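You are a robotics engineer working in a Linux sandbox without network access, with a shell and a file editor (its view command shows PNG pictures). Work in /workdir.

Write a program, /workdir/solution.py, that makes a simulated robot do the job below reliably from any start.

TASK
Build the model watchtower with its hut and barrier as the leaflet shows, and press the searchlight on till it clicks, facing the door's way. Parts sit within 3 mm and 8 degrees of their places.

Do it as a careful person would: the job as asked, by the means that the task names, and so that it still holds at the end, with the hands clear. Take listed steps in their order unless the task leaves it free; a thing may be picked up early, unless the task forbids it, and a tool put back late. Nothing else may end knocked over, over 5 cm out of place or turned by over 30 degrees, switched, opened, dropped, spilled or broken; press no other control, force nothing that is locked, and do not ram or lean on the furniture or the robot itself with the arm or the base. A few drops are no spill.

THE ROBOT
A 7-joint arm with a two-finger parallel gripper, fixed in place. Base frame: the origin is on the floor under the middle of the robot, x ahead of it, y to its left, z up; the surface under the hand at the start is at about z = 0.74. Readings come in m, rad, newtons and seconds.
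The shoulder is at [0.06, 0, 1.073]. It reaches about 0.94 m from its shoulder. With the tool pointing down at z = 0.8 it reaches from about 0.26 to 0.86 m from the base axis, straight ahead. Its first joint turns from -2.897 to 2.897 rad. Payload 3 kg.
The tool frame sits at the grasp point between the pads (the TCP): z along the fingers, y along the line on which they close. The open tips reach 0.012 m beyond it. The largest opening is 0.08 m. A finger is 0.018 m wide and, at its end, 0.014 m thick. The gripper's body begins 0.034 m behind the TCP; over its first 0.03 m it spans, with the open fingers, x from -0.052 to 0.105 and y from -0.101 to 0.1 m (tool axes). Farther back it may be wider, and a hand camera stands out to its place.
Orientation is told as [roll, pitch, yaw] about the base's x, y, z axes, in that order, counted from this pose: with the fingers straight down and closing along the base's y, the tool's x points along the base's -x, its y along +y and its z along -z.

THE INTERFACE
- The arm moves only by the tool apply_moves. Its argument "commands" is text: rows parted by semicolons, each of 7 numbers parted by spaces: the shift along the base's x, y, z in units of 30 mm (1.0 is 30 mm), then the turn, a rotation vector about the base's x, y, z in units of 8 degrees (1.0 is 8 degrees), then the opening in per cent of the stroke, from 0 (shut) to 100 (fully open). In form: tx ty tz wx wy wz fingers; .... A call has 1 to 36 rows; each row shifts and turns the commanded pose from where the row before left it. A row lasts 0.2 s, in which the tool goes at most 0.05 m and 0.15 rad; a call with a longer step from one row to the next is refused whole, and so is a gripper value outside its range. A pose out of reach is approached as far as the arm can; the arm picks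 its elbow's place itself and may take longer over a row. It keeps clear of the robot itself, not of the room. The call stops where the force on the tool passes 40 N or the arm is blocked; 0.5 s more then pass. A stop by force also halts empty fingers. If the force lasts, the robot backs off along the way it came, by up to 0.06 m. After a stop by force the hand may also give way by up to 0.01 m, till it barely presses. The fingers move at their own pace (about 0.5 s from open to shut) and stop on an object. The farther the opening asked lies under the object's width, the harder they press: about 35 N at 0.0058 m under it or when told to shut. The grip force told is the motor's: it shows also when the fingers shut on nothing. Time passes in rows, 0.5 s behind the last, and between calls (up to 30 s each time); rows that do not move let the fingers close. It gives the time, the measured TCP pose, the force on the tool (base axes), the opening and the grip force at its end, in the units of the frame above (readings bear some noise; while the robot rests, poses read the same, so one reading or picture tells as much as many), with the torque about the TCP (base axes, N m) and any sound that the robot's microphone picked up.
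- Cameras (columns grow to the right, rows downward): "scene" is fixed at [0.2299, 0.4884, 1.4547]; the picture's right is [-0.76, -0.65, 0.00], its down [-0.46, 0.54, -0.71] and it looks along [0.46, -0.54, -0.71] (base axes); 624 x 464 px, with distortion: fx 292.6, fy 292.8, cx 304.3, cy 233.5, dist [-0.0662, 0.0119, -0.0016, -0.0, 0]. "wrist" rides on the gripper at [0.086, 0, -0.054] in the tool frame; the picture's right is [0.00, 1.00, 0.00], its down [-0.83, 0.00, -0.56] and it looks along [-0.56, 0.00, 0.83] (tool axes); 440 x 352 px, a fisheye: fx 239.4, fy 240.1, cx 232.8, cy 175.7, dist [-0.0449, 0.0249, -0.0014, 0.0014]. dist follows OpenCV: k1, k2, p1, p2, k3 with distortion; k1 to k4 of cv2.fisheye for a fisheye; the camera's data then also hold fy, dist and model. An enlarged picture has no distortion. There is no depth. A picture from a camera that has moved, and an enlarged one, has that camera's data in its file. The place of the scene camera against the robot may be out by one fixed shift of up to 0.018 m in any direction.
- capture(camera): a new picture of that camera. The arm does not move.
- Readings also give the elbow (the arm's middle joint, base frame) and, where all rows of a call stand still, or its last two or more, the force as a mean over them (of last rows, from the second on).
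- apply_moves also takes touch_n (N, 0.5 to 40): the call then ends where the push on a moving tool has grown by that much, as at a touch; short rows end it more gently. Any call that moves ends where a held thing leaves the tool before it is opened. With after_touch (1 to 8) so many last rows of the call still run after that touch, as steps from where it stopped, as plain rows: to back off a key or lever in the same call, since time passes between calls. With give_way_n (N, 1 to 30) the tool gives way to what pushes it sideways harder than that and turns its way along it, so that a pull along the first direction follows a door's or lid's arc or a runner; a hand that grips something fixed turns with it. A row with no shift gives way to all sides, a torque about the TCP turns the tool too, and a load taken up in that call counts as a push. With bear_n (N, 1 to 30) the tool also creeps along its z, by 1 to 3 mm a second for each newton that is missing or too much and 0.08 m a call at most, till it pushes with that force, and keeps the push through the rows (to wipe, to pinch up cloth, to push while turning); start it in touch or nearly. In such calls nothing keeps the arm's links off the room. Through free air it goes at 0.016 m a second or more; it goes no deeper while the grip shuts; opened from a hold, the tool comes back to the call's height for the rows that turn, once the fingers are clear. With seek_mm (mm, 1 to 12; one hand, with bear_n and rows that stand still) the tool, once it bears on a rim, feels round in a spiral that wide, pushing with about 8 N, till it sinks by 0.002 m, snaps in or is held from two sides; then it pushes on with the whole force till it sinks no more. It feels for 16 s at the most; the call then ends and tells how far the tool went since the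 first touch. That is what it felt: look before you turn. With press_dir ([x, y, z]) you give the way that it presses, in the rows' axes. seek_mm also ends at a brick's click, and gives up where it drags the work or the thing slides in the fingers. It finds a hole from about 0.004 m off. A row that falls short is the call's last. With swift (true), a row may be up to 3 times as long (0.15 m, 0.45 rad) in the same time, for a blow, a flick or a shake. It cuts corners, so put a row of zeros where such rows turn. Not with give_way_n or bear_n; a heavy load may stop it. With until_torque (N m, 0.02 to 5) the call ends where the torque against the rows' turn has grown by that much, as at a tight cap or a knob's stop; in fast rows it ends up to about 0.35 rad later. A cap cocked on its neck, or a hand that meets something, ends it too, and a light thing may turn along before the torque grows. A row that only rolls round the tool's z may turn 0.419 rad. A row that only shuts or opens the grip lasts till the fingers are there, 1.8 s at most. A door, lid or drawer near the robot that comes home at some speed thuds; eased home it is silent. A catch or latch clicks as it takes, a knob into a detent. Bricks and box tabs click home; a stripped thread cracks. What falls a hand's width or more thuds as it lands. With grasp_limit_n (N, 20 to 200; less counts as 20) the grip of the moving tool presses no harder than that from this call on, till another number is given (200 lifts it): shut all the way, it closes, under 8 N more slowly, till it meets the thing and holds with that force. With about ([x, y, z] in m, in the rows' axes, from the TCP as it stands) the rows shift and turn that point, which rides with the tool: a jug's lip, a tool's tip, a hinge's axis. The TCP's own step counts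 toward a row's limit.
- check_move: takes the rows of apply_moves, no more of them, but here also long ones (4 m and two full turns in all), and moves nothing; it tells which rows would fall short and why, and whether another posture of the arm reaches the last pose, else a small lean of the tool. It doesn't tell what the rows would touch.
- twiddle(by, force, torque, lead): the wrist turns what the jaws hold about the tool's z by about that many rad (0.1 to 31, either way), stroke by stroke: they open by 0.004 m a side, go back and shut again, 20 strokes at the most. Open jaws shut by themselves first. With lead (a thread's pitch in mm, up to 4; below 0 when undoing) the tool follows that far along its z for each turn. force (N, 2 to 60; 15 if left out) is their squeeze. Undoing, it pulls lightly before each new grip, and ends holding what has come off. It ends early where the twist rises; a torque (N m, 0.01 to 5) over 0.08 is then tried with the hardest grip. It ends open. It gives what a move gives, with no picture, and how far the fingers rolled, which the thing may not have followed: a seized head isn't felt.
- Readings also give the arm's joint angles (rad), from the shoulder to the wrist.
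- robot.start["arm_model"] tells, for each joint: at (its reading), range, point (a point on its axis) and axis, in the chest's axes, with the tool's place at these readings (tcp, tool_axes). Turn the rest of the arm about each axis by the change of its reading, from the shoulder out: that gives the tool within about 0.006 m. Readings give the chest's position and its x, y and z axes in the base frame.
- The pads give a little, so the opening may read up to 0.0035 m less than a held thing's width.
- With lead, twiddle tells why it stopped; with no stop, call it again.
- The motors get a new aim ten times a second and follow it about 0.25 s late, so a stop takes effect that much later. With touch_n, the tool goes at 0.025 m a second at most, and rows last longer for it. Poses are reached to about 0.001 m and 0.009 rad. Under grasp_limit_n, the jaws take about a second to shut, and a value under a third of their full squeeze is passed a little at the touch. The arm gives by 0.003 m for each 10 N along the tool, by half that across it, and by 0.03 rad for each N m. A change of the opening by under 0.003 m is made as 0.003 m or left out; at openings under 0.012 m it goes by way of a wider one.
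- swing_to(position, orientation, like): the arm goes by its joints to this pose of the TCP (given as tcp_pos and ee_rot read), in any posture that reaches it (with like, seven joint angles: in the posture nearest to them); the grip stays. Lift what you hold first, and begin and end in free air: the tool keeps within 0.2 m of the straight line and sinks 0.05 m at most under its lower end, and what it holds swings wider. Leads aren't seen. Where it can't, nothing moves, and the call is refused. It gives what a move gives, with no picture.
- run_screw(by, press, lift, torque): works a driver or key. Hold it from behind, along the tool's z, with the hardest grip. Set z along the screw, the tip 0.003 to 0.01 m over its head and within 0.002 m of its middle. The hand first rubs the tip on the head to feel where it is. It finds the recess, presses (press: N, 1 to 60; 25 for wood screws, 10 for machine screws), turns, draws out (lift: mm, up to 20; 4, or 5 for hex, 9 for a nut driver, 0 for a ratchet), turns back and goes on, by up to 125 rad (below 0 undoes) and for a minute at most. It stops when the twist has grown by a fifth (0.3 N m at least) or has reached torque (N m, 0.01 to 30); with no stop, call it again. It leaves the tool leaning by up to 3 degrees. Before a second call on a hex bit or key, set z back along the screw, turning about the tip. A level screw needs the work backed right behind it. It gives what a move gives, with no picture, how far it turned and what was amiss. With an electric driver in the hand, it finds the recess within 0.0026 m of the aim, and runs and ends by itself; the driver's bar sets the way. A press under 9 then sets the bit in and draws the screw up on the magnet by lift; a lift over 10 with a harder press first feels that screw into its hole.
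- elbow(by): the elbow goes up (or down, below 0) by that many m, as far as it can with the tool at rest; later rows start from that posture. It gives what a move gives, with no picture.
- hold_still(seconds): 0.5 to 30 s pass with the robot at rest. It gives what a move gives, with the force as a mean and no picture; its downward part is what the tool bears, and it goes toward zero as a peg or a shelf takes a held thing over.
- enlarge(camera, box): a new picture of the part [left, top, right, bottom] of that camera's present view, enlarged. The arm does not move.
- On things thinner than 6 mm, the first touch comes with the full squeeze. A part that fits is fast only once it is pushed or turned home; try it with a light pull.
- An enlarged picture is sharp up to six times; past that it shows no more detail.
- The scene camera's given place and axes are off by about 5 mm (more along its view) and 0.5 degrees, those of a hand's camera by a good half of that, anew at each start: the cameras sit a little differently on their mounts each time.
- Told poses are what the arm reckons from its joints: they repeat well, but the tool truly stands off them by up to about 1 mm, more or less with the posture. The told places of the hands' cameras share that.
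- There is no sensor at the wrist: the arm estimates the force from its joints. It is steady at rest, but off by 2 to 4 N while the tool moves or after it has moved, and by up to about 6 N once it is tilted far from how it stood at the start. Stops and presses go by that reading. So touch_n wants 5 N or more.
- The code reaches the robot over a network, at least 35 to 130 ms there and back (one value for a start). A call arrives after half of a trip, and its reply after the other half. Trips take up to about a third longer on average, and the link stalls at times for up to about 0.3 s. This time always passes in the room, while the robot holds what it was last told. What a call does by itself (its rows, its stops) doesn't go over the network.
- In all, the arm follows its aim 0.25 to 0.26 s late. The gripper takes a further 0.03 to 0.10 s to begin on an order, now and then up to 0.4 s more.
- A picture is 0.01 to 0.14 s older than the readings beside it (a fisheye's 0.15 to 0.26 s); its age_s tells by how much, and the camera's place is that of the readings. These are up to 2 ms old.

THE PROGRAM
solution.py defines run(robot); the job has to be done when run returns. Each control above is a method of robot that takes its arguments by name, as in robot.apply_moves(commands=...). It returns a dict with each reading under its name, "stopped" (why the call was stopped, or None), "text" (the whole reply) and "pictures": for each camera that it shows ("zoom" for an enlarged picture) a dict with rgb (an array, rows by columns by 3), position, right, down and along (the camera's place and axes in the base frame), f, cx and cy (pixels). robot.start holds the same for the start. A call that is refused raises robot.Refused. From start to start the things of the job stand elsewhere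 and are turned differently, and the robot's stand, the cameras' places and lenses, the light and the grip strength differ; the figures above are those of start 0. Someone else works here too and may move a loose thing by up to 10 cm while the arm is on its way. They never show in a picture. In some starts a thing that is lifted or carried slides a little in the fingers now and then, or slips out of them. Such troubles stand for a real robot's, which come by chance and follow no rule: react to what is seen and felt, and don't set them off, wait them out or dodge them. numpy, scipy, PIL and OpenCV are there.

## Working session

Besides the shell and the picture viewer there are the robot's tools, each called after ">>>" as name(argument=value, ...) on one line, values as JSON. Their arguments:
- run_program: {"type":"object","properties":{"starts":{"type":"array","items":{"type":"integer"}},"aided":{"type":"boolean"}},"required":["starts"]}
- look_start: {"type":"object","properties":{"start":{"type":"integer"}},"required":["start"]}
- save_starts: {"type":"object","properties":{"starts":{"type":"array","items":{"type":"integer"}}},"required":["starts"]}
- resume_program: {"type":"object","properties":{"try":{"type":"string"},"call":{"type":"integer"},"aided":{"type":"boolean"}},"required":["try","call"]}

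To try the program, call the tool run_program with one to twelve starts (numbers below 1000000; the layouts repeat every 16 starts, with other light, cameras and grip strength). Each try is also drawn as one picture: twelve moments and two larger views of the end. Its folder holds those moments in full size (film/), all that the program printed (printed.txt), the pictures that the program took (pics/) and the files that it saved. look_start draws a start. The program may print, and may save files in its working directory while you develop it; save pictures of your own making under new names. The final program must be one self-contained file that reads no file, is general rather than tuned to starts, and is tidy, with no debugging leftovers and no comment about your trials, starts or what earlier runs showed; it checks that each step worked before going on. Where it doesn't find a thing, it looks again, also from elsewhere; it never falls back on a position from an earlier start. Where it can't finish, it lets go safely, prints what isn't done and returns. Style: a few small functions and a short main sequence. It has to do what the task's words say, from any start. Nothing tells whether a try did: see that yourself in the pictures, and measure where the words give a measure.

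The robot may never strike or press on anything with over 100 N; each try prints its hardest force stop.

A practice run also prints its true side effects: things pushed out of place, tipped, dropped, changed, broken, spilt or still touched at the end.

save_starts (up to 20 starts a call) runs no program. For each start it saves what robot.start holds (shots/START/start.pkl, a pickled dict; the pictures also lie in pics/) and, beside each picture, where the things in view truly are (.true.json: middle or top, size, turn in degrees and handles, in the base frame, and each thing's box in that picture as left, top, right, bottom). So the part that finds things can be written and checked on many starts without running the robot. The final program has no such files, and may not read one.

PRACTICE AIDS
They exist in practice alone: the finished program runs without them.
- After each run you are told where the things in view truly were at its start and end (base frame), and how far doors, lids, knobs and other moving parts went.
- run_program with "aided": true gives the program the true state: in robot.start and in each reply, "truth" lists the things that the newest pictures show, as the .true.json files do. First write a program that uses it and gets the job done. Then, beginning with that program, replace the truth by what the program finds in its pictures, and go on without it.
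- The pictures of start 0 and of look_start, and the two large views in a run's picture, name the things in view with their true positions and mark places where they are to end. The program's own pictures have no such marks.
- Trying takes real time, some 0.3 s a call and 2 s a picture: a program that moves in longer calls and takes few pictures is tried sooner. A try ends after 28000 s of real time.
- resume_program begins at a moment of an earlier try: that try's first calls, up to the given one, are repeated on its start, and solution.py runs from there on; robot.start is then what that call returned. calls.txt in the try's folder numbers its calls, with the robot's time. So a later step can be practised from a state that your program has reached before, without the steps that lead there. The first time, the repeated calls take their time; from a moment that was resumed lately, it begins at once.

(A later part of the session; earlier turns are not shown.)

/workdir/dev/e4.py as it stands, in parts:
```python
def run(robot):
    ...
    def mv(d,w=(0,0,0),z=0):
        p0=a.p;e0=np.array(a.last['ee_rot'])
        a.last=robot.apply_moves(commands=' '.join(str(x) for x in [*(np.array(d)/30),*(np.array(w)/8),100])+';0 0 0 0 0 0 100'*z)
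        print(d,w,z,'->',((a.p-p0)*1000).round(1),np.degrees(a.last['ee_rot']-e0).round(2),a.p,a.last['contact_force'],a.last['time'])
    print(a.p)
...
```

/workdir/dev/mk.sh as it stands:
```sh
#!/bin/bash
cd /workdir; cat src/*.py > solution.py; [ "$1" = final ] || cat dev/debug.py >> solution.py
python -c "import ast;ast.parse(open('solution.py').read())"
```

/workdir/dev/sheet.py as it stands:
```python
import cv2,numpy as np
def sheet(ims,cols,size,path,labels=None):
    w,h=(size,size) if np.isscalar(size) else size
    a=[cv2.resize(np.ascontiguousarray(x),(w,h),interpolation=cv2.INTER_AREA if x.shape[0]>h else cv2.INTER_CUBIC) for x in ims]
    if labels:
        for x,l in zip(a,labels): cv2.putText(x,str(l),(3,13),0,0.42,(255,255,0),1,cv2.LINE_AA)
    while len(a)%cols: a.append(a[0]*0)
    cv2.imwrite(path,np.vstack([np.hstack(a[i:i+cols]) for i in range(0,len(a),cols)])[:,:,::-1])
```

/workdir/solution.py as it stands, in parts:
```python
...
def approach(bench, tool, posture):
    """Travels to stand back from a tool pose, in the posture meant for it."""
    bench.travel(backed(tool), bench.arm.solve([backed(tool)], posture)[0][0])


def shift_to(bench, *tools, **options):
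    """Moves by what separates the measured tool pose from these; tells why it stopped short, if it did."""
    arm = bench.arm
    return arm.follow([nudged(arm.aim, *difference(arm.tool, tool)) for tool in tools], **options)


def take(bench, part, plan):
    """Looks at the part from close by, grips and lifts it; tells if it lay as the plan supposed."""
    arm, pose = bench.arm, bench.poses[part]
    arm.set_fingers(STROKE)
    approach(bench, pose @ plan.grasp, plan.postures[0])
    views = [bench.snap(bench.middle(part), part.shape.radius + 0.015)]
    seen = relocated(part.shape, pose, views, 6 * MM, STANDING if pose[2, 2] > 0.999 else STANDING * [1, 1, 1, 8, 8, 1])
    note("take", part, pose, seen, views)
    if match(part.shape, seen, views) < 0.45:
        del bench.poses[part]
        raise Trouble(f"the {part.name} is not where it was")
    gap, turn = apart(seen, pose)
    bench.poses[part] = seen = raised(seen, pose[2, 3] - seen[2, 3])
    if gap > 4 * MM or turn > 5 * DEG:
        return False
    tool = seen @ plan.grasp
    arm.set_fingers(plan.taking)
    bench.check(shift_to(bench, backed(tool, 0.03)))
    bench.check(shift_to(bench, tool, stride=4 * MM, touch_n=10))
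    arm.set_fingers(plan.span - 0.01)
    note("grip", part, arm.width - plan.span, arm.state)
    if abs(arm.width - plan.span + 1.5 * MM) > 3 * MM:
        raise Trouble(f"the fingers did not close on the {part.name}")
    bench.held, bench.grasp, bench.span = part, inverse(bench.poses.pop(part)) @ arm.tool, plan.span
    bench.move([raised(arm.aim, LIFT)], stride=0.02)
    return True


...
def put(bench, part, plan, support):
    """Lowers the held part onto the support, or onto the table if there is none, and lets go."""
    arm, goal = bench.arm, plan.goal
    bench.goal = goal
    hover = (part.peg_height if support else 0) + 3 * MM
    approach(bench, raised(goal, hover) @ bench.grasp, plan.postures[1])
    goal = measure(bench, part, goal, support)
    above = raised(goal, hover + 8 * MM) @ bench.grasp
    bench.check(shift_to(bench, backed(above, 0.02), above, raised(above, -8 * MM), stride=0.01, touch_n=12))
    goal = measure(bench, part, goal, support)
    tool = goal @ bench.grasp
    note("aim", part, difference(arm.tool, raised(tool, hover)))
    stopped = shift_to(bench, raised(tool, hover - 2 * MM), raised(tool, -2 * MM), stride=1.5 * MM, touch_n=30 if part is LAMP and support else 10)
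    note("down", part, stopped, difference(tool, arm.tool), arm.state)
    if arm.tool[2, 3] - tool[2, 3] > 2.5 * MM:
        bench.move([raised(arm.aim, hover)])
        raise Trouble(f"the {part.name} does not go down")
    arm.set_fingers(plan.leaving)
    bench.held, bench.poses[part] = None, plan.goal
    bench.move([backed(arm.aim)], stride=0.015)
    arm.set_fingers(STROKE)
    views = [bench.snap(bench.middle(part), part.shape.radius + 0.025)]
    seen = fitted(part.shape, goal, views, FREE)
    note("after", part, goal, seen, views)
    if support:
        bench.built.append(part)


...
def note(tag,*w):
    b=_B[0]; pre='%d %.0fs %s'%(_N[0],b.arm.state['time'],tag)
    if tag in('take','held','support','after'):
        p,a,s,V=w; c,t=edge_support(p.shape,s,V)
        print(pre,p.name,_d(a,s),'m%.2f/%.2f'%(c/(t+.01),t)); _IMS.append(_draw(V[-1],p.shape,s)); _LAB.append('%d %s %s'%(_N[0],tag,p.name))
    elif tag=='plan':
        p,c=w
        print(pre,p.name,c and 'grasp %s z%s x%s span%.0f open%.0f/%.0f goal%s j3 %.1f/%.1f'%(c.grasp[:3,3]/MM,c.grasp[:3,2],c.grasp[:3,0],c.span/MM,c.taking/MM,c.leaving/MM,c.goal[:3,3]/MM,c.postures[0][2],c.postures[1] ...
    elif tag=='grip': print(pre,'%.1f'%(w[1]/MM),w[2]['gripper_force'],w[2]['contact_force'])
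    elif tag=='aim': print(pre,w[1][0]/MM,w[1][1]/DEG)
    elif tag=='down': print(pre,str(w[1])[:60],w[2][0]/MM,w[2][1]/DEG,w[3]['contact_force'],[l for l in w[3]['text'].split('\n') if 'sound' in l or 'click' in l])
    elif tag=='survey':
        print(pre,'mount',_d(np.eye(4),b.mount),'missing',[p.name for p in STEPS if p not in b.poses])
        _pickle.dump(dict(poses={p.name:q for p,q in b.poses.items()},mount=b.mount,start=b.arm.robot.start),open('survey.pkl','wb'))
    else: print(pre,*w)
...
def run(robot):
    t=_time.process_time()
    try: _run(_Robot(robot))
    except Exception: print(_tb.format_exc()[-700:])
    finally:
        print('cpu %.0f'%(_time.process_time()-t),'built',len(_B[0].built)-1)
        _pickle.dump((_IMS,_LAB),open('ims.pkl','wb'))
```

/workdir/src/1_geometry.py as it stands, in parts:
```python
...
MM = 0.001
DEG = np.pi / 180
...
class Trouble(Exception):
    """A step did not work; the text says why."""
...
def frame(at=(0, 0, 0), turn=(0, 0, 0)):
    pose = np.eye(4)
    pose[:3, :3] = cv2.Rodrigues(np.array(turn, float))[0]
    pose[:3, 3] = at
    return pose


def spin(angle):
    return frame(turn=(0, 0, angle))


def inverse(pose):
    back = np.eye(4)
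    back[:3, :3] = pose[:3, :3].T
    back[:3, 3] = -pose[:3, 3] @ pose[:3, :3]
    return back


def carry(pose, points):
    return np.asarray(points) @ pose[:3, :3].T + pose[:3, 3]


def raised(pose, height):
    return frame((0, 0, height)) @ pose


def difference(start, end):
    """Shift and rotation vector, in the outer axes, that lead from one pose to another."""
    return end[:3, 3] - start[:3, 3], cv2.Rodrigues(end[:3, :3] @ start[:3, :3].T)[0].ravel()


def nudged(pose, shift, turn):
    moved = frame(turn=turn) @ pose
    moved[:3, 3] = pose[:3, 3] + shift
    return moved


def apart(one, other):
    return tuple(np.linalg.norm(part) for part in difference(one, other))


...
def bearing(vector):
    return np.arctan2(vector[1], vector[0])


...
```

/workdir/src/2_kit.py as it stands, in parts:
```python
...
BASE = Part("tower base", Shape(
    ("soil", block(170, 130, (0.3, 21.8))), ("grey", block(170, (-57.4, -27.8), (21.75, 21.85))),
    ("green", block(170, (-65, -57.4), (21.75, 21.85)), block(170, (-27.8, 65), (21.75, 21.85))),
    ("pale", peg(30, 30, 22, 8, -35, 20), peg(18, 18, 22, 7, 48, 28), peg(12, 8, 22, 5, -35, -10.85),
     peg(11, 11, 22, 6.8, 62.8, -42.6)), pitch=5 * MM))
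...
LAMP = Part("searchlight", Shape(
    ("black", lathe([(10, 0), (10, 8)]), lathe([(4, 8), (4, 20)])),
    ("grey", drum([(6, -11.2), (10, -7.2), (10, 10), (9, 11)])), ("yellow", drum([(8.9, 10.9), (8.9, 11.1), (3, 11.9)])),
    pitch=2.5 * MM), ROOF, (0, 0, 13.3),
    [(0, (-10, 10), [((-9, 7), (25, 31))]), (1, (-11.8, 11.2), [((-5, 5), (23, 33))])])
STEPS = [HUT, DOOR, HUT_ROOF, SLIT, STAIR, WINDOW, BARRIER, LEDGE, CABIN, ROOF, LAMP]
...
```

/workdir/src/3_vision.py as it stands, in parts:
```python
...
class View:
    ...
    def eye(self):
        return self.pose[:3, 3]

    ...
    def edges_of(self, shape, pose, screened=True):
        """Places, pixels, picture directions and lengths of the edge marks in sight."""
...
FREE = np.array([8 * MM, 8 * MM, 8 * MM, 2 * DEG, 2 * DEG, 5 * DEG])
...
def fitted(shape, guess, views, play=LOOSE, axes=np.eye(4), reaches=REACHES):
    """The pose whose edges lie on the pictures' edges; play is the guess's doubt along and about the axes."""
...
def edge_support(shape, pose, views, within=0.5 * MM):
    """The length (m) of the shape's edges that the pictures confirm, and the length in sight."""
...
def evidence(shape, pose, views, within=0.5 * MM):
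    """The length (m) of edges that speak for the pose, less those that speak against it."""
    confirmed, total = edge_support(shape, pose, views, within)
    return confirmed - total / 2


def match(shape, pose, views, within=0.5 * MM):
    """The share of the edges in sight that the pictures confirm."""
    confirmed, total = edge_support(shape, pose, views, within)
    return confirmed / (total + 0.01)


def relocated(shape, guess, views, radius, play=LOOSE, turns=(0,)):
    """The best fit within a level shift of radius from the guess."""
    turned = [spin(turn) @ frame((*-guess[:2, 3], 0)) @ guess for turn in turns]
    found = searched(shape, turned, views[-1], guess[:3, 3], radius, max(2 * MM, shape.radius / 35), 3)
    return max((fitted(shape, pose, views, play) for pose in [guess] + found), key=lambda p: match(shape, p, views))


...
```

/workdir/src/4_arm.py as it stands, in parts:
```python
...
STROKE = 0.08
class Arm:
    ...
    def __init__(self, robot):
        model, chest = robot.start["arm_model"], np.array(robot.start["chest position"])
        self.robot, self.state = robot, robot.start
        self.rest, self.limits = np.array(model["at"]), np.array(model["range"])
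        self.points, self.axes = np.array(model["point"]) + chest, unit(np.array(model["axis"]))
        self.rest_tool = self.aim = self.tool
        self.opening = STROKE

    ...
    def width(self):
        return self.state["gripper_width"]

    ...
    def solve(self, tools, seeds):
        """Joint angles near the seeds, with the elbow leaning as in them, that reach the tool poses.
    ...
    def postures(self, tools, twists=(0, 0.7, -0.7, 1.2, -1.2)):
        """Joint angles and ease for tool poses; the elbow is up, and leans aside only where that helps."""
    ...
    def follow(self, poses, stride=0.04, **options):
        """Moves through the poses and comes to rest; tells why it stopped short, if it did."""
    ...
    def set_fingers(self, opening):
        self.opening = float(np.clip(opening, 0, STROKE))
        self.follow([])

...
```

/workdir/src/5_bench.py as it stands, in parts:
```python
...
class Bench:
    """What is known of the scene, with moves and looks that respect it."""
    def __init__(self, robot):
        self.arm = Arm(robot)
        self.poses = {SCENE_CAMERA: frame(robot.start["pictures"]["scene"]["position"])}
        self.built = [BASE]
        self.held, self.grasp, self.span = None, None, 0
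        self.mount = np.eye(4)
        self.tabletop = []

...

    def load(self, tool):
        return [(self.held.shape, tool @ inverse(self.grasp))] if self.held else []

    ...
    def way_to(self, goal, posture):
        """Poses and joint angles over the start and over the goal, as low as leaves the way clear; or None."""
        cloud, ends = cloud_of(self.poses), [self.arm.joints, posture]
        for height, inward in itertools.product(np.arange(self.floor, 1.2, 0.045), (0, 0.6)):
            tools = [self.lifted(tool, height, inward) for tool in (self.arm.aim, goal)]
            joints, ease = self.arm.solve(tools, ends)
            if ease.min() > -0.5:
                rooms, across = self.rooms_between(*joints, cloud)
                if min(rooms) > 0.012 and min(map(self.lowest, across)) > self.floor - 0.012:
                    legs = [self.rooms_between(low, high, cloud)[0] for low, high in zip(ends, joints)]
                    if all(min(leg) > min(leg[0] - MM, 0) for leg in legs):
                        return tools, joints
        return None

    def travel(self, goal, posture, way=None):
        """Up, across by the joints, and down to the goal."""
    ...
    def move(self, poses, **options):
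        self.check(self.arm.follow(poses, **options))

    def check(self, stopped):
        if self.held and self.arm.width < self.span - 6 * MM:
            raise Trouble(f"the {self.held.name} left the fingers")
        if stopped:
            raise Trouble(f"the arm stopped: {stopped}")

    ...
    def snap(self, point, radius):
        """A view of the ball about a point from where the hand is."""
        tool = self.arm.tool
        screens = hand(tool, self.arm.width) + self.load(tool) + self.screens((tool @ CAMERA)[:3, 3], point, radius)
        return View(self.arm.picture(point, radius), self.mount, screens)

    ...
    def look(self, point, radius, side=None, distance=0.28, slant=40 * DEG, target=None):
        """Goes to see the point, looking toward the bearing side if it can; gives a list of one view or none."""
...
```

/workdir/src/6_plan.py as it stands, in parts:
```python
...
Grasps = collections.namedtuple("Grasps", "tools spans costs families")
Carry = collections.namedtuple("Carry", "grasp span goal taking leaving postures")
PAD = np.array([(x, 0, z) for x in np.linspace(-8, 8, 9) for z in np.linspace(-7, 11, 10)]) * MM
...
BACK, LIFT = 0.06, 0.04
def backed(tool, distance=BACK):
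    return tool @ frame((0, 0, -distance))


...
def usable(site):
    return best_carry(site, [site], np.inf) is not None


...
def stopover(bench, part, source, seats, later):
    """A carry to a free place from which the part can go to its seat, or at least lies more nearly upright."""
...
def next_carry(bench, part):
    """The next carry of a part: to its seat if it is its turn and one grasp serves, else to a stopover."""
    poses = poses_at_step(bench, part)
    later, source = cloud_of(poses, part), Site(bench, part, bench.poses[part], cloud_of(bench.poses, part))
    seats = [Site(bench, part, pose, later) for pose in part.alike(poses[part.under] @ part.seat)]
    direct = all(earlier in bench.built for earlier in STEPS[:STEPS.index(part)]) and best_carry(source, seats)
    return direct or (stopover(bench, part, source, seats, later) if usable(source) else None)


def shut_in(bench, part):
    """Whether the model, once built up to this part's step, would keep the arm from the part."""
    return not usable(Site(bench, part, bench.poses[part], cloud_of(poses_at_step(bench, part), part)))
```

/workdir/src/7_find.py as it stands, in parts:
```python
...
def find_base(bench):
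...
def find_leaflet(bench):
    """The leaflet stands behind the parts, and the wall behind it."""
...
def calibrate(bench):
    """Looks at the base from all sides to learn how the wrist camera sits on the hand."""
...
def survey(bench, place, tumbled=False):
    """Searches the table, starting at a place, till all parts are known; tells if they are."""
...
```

```bash
cd /workdir && cat > src/8_build.py <<'E'


# ---------------------------------------------------------------- taking and putting

IN_HAND = np.array([5 * MM, 1.5 * MM, 5 * MM, 1 * DEG, 8 * DEG, 1 * DEG])
STANDING = np.array([4 * MM, 4 * MM, 1.5 * MM, 0.3 * DEG, 0.3 * DEG, 4 * DEG])
GIVE = np.array([0.15, 0.15, 0.3]) * MM


def note(*words):
    pass


def approach(bench, tool, posture):
    """Travels to stand back from a tool pose, in the posture meant for it."""
    bench.travel(backed(tool), bench.arm.solve([backed(tool)], posture)[0][0])


def shift_to(bench, *tools, **options):
    """Moves by what separates the measured tool pose from these; tells why it stopped short, if it did."""
    arm = bench.arm
    return arm.follow([nudged(arm.aim, *difference(arm.tool, tool)) for tool in tools], **options)


def take(bench, part, plan):
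    """Looks at the part from close by, grips and lifts it; tells if it lay as the plan supposed."""
    arm, pose = bench.arm, bench.poses[part]
    arm.set_fingers(STROKE)
    approach(bench, pose @ plan.grasp, plan.postures[0])
    views = [bench.snap(bench.middle(part), part.shape.radius + 0.015)]
    seen = relocated(part.shape, pose, views, 6 * MM, STANDING if pose[2, 2] > 0.999 else STANDING * [1, 1, 1, 8, 8, 1])
    note("take", part, pose, seen, views)
    if match(part.shape, seen, views) < 0.45:
        bench.lose(part, bench.middle(part))
        raise Trouble(f"the {part.name} is not where it was")
    gap, turn = apart(seen, pose)
    bench.poses[part] = seen = raised(seen, pose[2, 3] - seen[2, 3])
    if gap > 4 * MM or turn > 5 * DEG:
        return False
    tool = seen @ plan.grasp
    arm.set_fingers(plan.taking)
    stopped = shift_to(bench, backed(tool, BACK * 0.75), tool, stride=5 * MM, touch_n=10)
    if not stopped:
        arm.set_fingers(plan.span - 0.01)
    note("grip", part, arm.width - plan.span, arm.state)
    if stopped or abs(arm.width - plan.span + 1.5 * MM) > 3 * MM:
        bench.lose(part, bench.middle(part))
        let_go(bench, max(plan.taking, arm.width + 6 * MM))
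        raise Trouble(f"the fingers did not close on the {part.name}")
    bench.held, bench.grasp, bench.span = part, inverse(bench.poses.pop(part)) @ arm.tool, plan.span
    bench.move([raised(arm.aim, LIFT)], stride=0.02)
    return True


def let_go(bench, opening):
    """Opens the fingers just enough and draws them back along their length."""
    bench.arm.set_fingers(opening)
    bench.held = None
    bench.move([backed(bench.arm.aim)], stride=0.015)
    bench.arm.set_fingers(STROKE)


def find_in_fingers(bench, view):
    """Learns how the held part sits in the fingers, unless it is hidden."""
    shape, tool = bench.held.shape, bench.arm.tool
    guess = tool @ inverse(bench.grasp)
    seen = fitted(shape, guess, [view], IN_HAND, tool)
    if edge_support(shape, guess, [view])[1] > 0.06:
        if match(shape, seen, [view]) < 0.7:
            slides = [tool @ frame((x * MM, 0, z * MM), (0, turn * DEG, 0)) @ inverse(bench.grasp)
                      for x, z, turn in itertools.product((-5, 0, 5), (-5, 0, 5, 10), (-24, -12, 0, 12, 24))]
            seen = max([seen] + [fitted(shape, slid, [view], IN_HAND, tool) for slid in slides],
                       key=lambda pose: evidence(shape, pose, [view]) - 2 * apart(pose, guess)[0])
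        note("held", bench.held, guess, seen, [view])
        if match(shape, seen, [view]) < 0.45:
            raise Trouble(f"the {bench.held.name} cannot be made out in the fingers")
        bench.grasp = inverse(seen) @ tool
        view.screens = [(other, seen if other is shape else pose) for other, pose in view.screens]


def line_up(bench, plan, goal, play):
    """Looks at the held part and at what it is to stand on; gives the goal as that picture shows it."""
    part = bench.held
    middle, below = carry(bench.arm.tool @ inverse(bench.grasp), part.shape.middle), carry(goal, (0, 0, -0.01))
    view = bench.snap((middle + below) / 2, max(part.shape.radius, 0.04) + np.linalg.norm(middle - below) / 2)
    find_in_fingers(bench, view)
    if not plan.final:
        return goal
    link = inverse(bench.poses[part.under]) @ plan.goal
    seen = fitted(part.under.shape, goal @ inverse(link), [view], play)
    note("support", part.under, goal @ inverse(link), seen, [view])
    confirmed, total = edge_support(part.under.shape, seen, [view])
    if confirmed < 0.4 * total - 0.03:
        raise Trouble(f"the {part.under.name} is not where it was")
    return levelled(seen @ link) if confirmed > 0.1 else goal


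def lower(bench, plan):
    """Brings the held part over its goal and sets it down; tells if it went all the way."""
    arm, part = bench.arm, bench.held
    hover = (part.peg_height if plan.final else 0) + 3 * MM
    approach(bench, raised(plan.goal, hover) @ bench.grasp, plan.postures[1])
    goal = line_up(bench, plan, plan.goal, STANDING)
    above = raised(goal, hover + 8 * MM) @ bench.grasp
    stopped = shift_to(bench, backed(above, 0.02), above, raised(above, -8 * MM), stride=5 * MM, touch_n=12)
    bench.check(None)
    if not stopped:
        goal = line_up(bench, plan, goal, STANDING / 3)
        tool = goal @ bench.grasp
        note("aim", part, difference(arm.tool, raised(tool, hover)))
        stopped = shift_to(bench, raised(tool, hover - 2 * MM), raised(tool, -2 * MM), stride=1.5 * MM, touch_n=10)
        note("down", part, stopped, difference(tool, arm.tool), arm.state)
        bench.check(None)
        if part is LAMP and plan.final:
            press(bench, tool)
        if arm.tool[2, 3] - tool[2, 3] < 2.8 * MM:
            return True
    bench.move([raised(arm.aim, hover), backed(raised(arm.aim, hover))], stride=0.015)
    return False


def press(bench, tool):
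    arm = bench.arm
    axes = tool[:3, :3]
    for force in (15, 25, 32):
        stopped = shift_to(bench, frame(axes @ (GIVE * (axes.T @ (0, 0, -force)))) @ tool, stride=1 * MM, touch_n=35)
        note("down", LAMP, stopped, difference(tool, arm.tool), arm.state)
        note("text", arm.state["text"])
    arm.follow([raised(arm.aim, 6 * MM)], stride=2 * MM)
    note("down", LAMP, stopped, difference(tool, arm.tool), arm.state)


def lies_at(bench, part, pose):
    """Whether a look shows the part in this pose."""
    place, radius = carry(pose, part.shape.middle), part.shape.radius + 0.025
    views = [bench.snap(place, radius)]
    for side in (0, 70, -70):
        seen = fitted(part.shape, pose, views[-1:], FREE)
        note("after", part, pose, seen, views[-1:])
        gap, turn = apart(seen, pose)
        if evidence(part.shape, seen, views[-1:]) > 0.02 and gap < 4 * MM and turn < 5 * DEG:
            return True
        views += bench.look(place, radius, bearing(bench.poses[BASE][:, 1]) + side * DEG, 0.22, 50 * DEG, part)
    return False


def put(bench, plan):
    """Sets the held part down at the plan's goal, lets go and checks how it lies."""
    part = bench.held
    if not any(lower(bench, plan) for _ in range(3)):
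        raise Trouble(f"the {part.name} does not go down")
    bench.poses[part] = plan.goal
    let_go(bench, plan.leaving)
    if not lies_at(bench, part, plan.goal):
        bench.lose(part, bench.middle(part))
        raise Trouble(f"the {part.name} did not stay where it was put")
    if plan.final:
        bench.built.append(part)


# ---------------------------------------------------------------- the job

def advance(bench):
    """Does the next thing that is due: finds what is lost, or carries one part once."""
    for part, place in list(bench.lost.items()):
        if part not in bench.poses and not survey(bench, place, tumbled=True):
            raise Trouble(f"the {part.name} is not to be seen")
    bench.lost.clear()
    due, *later = [part for part in STEPS if part not in bench.built]
    for part in [part for part in later if shut_in(bench, part)] + [due]:
        plan = next_carry(bench, part)
        note("plan", part, plan)
        if plan:
            return take(bench, part, plan) and put(bench, plan)
    raise Trouble(f"no grasp reaches the {due.name}")


def run(robot):
    bench = Bench(robot)
    find_base(bench)
    find_leaflet(bench)
    calibrate(bench)
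    survey(bench, bench.middle(BASE))
    note("survey", bench)
    bench.tabletop = np.array([bench.middle(part)[:2] for part in STEPS + [BASE]])
    troubles = 0
    while LAMP not in bench.built and troubles < 3:
        try:
            advance(bench)
        except Trouble as trouble:
            note("TROUBLE", trouble)
            troubles += 1
            if bench.held:
                return
E
python - <<'E'
import re
p='/workdir/src/5_bench.py'; s=open(p).read()
s=s.replace("""        self.built = [BASE]
""","""        self.built, self.lost = [BASE], {}
""")
s=s.replace('''    def load(self, tool):''','''    def lose(self, part, place):
        """Notes that a part must be looked for anew, beginning at this place."""
        self.poses.pop(part, None)
        self.lost[part] = place

    def load(self, tool):''')
s=s.replace('''            raise Trouble(f"the {self.held.name} left the fingers")''','''            part, self.held = self.held, None
            self.lose(part, self.arm.tool[:3, 3])
            raise Trouble(f"the {part.name} left the fingers")''')
open(p,'w').write(s)
p='/workdir/src/1_geometry.py'; s=open(p).read()
s=s.replace('''def difference(start, end):''','''def levelled(pose):
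    return frame(pose[:3, 3]) @ spin(bearing(pose[:, 0]))


def difference(start, end):''')
open(p,'w').write(s)
p='/workdir/src/6_plan.py'; s=open(p).read()
s=s.replace('''"grasp span goal taking leaving postures")''','''"grasp span goal taking leaving postures final", defaults=[False])''')
s=s.replace('''    return direct or (stopover(bench, part, source, seats, later) if usable(source) else None)''','''    if direct:
        return direct._replace(final=True)
    return stopover(bench, part, source, seats, later) if usable(source) else None''')
open(p,'w').write(s)
E
cat > dev/debug.py <<'E'
# appended after the sources for practice runs: logs to log.txt and saves overlays
import sys as _sys, time as _time, pickle as _pickle, traceback as _tb
np.set_printoptions(suppress=True,linewidth=200,precision=1)
_IMS=[];_LAB=[];_B=[];_T={};_N=[0];_LOG=open('log.txt','w');_SUM=[];_VIEWS=[]
def _log(*w): print(*w,file=_LOG,flush=True)
def _draw(v,sh,pose):
    im=v.rgb.astype(np.uint8).copy(); _,px,al,ln=v.edges_of(sh,pose)
    for p,a,l in zip(px,al,ln):
        if np.abs(p).max()<5000 and l<500: cv2.line(im,tuple(((p-a*l*.2)*16).astype(int)),tuple(((p+a*l*.2)*16).astype(int)),(0,255,255),1,cv2.LINE_AA,4)
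    return cv2.imencode('.jpg',im)[1]
def _d(a,b):
    s,t=difference(a,b); return '%s %s'%(s/MM,t/DEG)
def _tr(p):
    t=_T.get(p.name); return '' if not t else 'T%s y%d t%d'%((np.array(t['centre'])*1000).astype(int),t['yaw'],t['tilt'])
def _state():
    b=_B[0]
    return dict(poses={p.name:q for p,q in b.poses.items()},mount=b.mount,built=[p.name for p in b.built],lost={p.name:q for p,q in b.lost.items()},tabletop=b.tabletop,held=b.held and b.held.name,grasp=b.grasp,span=b.span,joints=b.arm.joints)
_STATES={}
def note(tag,*w):
    b=_B[0]; pre='%d %.0fs %s'%(_N[0],b.arm.state['time'],tag)
    if tag in('take','held','support','after','seen'):
        p,a,s,V=w; c,t=edge_support(p.shape,s,V)
        _log(pre,p.name,_d(a,s),'m%.2f/%.2f'%(c/(t+.01),t),*((carry(s,p.shape.middle)/MM,_tr(p)) if tag!='held' else ())); _IMS.append(_draw(V[-1],p.shape,s)); _LAB.append('%d %s %s'%(_N[0],tag,p.name))
    elif tag=='plan':
        p,c=w; _STATES[_N[0]]=_state()
        _log(pre,p.name,c and '%s grasp %s z%s x%s span%.0f open%.0f/%.0f goal%s up%.1f j3 %.1f/%.1f'%('FINAL' if c.final else 'STOP',c.grasp[:3,3]/MM,c.grasp[:3,2],c.grasp[:3,0],c.span/MM,c.taking/MM,c.leaving/MM,c.goal[:3,3]/MM,c.goal[2,2],c.postures[0][2],c.postures[1][2]),'cpu%.0f'%_time.process_time())
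        if c and not c.final: _SUM.append('stop:'+p.name)
    elif tag=='grip': _log(pre,'%.1f'%(w[1]/MM),w[2]['gripper_force'],w[2]['contact_force'])
    elif tag=='aim': _log(pre,w[1][0]/MM,w[1][1]/DEG)
    elif tag=='down': _log(pre,str(w[1])[:40],w[2][0]/MM,w[2][1]/DEG,w[3]['contact_force'])
    elif tag=='survey':
        _log(pre,'mount',_d(np.eye(4),b.mount),'missing',[p.name for p in STEPS if p not in b.poses])
    else:
        _log(pre,*w)
        if tag=='TROUBLE': _SUM.append('#%d %s'%(_N[0],str(w[0])[:80])); _STATES[_N[0]]=_state()
_KNOWN={'stopped','text','time','tcp_pos','ee_rot','contact_force','torque','gripper_width','gripper_force','joint angles','elbow','chest position','chest axes','pictures','truth'}
class _Robot:
    def __init__(s,r): s.r=r; s.start=r.start; s.Refused=r.Refused
    def __getattr__(s,n):
        f=getattr(s.r,n)
        def g(**k):
            _N[0]+=1
            try: out=f(**k)
            except s.Refused as e: _log('  #%d'%_N[0],n,'REFUSED',str(e)[:200]); raise
            tr=out.get('truth') or []
            for t in (tr['things'] if isinstance(tr,dict) else tr): _T[t['name']]=t
            extra={k:v for k,v in out.items() if k not in _KNOWN}
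            if extra or out.get('stopped'): _log('  #%d'%_N[0],n,str(out.get('stopped'))[:200],extra)
            return out
        return g
_run=run; _init=Bench.__init__
def _new(self,robot): _init(self,robot); _B[:]=[self]
Bench.__init__=_new
def run(robot):
    t=_time.process_time()
    try: _run(_Robot(robot))
    except Exception: _log(_tb.format_exc()); _SUM.append('EXC '+_tb.format_exc()[-120:])
    finally:
        print('cpu %.0f'%(_time.process_time()-t),'built',len(_B[0].built)-1,_SUM)
        _STATES[_N[0]]=_state()
        _pickle.dump((_IMS,_LAB),open('ims.pkl','wb')); _pickle.dump(dict(states=_STATES,start=robot.start,truth=_T),open('states.pkl','wb'))
E
sed -i 's/^I,L=pickle.load(open(d+.\/ims.pkl.,.rb.))/&\nimport cv2; I=[cv2.imdecode(x,1) for x in I]/' dev/ims.py; cat dev/ims.py | head -8; dev/mk.sh
```

```text
import sys,pickle,glob
sys.path.insert(0,'/workdir/dev')
from sheet import sheet
d=sorted(glob.glob('/workdir/runs/'+sys.argv[1]+'*'))[0]
I,L=pickle.load(open(d+'/ims.pkl','rb'))
import cv2; I=[cv2.imdecode(x,1) for x in I]
sel=[i for i,l in enumerate(L) if len(sys.argv)<3 or any(k in l for k in sys.argv[2].split(','))]
if len(sys.argv)>3: sel=sel[eval('slice(%s)'%sys.argv[3])]
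```

>>> run_program(starts=[21,35], aided=true)

```text
start 21: the program ran to its end; ended at 488 s after 275 calls; force stops 0; side effects: tower barrier is still touched; picture: runs/012_start21/film.png
truly, at the start (base frame, m): tower base middle [0.598, 0.182, 0.755], turned -24.0 degrees; door storey middle [0.661, -0.003, 0.77], turned 12.0 degrees; slit storey middle [0.423, 0.261, 0.763], turned -128.0 degrees; window storey middle [0.618, -0.113, 0.766], turned -104.0 degrees; tower ledge middle [0.598, 0.387, 0.751], turned -57.0 degrees; lookout cabin middle [0.563, 0.498, 0.762], turned 91.0 degrees; railed roof middle [0.524, -0.099, 0.752], turned 80.0 degrees; door stair middle [0.572, 0.313, 0.749], turned -117.0 degrees; sentry hut middle [0.801, 0.426, 0.764], turned 103.0 degrees; pointed roof middle [0.57, -0.013, 0.751], turned 52.0 degrees; striped barrier middle [0.759, 0.137, 0.752], turned -96.0 degrees; searchlight middle [0.665, 0.06, 0.75], turned -73.0 degrees
truly, at the end (base frame, m): tower base middle [0.598, 0.182, 0.755], turned -24.0 degrees; door storey middle [0.574, 0.215, 0.792], turned -23.0 degrees; slit storey middle [0.574, 0.214, 0.837], turned -113.0 degrees; window storey middle [0.574, 0.214, 0.878], turned -113.0 degrees; tower ledge middle [0.598, 0.387, 0.751], turned -57.0 degrees; lookout cabin middle [0.563, 0.498, 0.762], turned 91.0 degrees; railed roof middle [0.524, -0.099, 0.752], turned 80.0 degrees; door stair middle [0.56, 0.183, 0.771], turned -23.0 degrees; sentry hut middle [0.653, 0.189, 0.786], turned -24.0 degrees; pointed roof middle [0.654, 0.189, 0.815], turned -24.0 degrees; striped barrier middle [0.635, 0.12, 0.847], turned -23.0 degrees; searchlight middle [0.665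, 0.06, 0.75], turned -73.0 degrees; leaflet middle [0.926, 0.13, 0.873], turned -89.0 degrees
cpu 89 built 6 ['#275 the striped barrier does not go down']

start 35: the program ran to its end; ended at 343 s after 196 calls; force stops 0; side effects: none; picture: runs/012_start35/film.png
truly, at the start (base frame, m): tower base middle [0.652, 0.12, 0.755], turned -92.0 degrees; door storey middle [0.727, -0.03, 0.77], turned -70.0 degrees; slit storey middle [0.645, 0.487, 0.763], turned -103.0 degrees; window storey middle [0.777, 0.083, 0.766], turned 44.0 degrees; tower ledge middle [0.613, 0.269, 0.751], turned -36.0 degrees; lookout cabin middle [0.484, 0.136, 0.762], turned -71.0 degrees; railed roof middle [0.613, -0.032, 0.752], turned -26.0 degrees; door stair middle [0.798, 0.192, 0.749], turned 71.0 degrees; sentry hut middle [0.779, 0.283, 0.764], turned -66.0 degrees; pointed roof middle [0.755, -0.134, 0.751], turned -11.0 degrees; striped barrier middle [0.552, -0.186, 0.752], turned 26.0 degrees; searchlight middle [0.573, -0.109, 0.75], turned 45.0 degrees
truly, at the end (base frame, m): tower base middle [0.652, 0.12, 0.755], turned -92.0 degrees; door storey middle [0.674, 0.154, 0.792], turned -92.0 degrees; slit storey middle [0.645, 0.487, 0.763], turned -103.0 degrees; window storey middle [0.777, 0.083, 0.766], turned 44.0 degrees; tower ledge middle [0.613, 0.269, 0.751], turned -36.0 degrees; lookout cabin middle [0.484, 0.136, 0.762], turned -71.0 degrees; railed roof middle [0.613, -0.032, 0.752], turned -26.0 degrees; door stair middle [0.798, 0.192, 0.749], turned 71.0 degrees; sentry hut middle [0.678, 0.07, 0.786], turned -92.0 degrees; pointed roof middle [0.678, 0.07, 0.815], turned -2.0 degrees; striped barrier middle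 [0.552, -0.186, 0.752], turned 26.0 degrees; searchlight middle [0.573, -0.109, 0.75], turned 45.0 degrees; leaflet middle [0.929, 0.15, 0.873], turned -90.0 degrees
cpu 74 built 2 ['#133 the door storey is not where it was', '#176 the arm stopped: fell short', '#196 the arm stopped: fell short']
```

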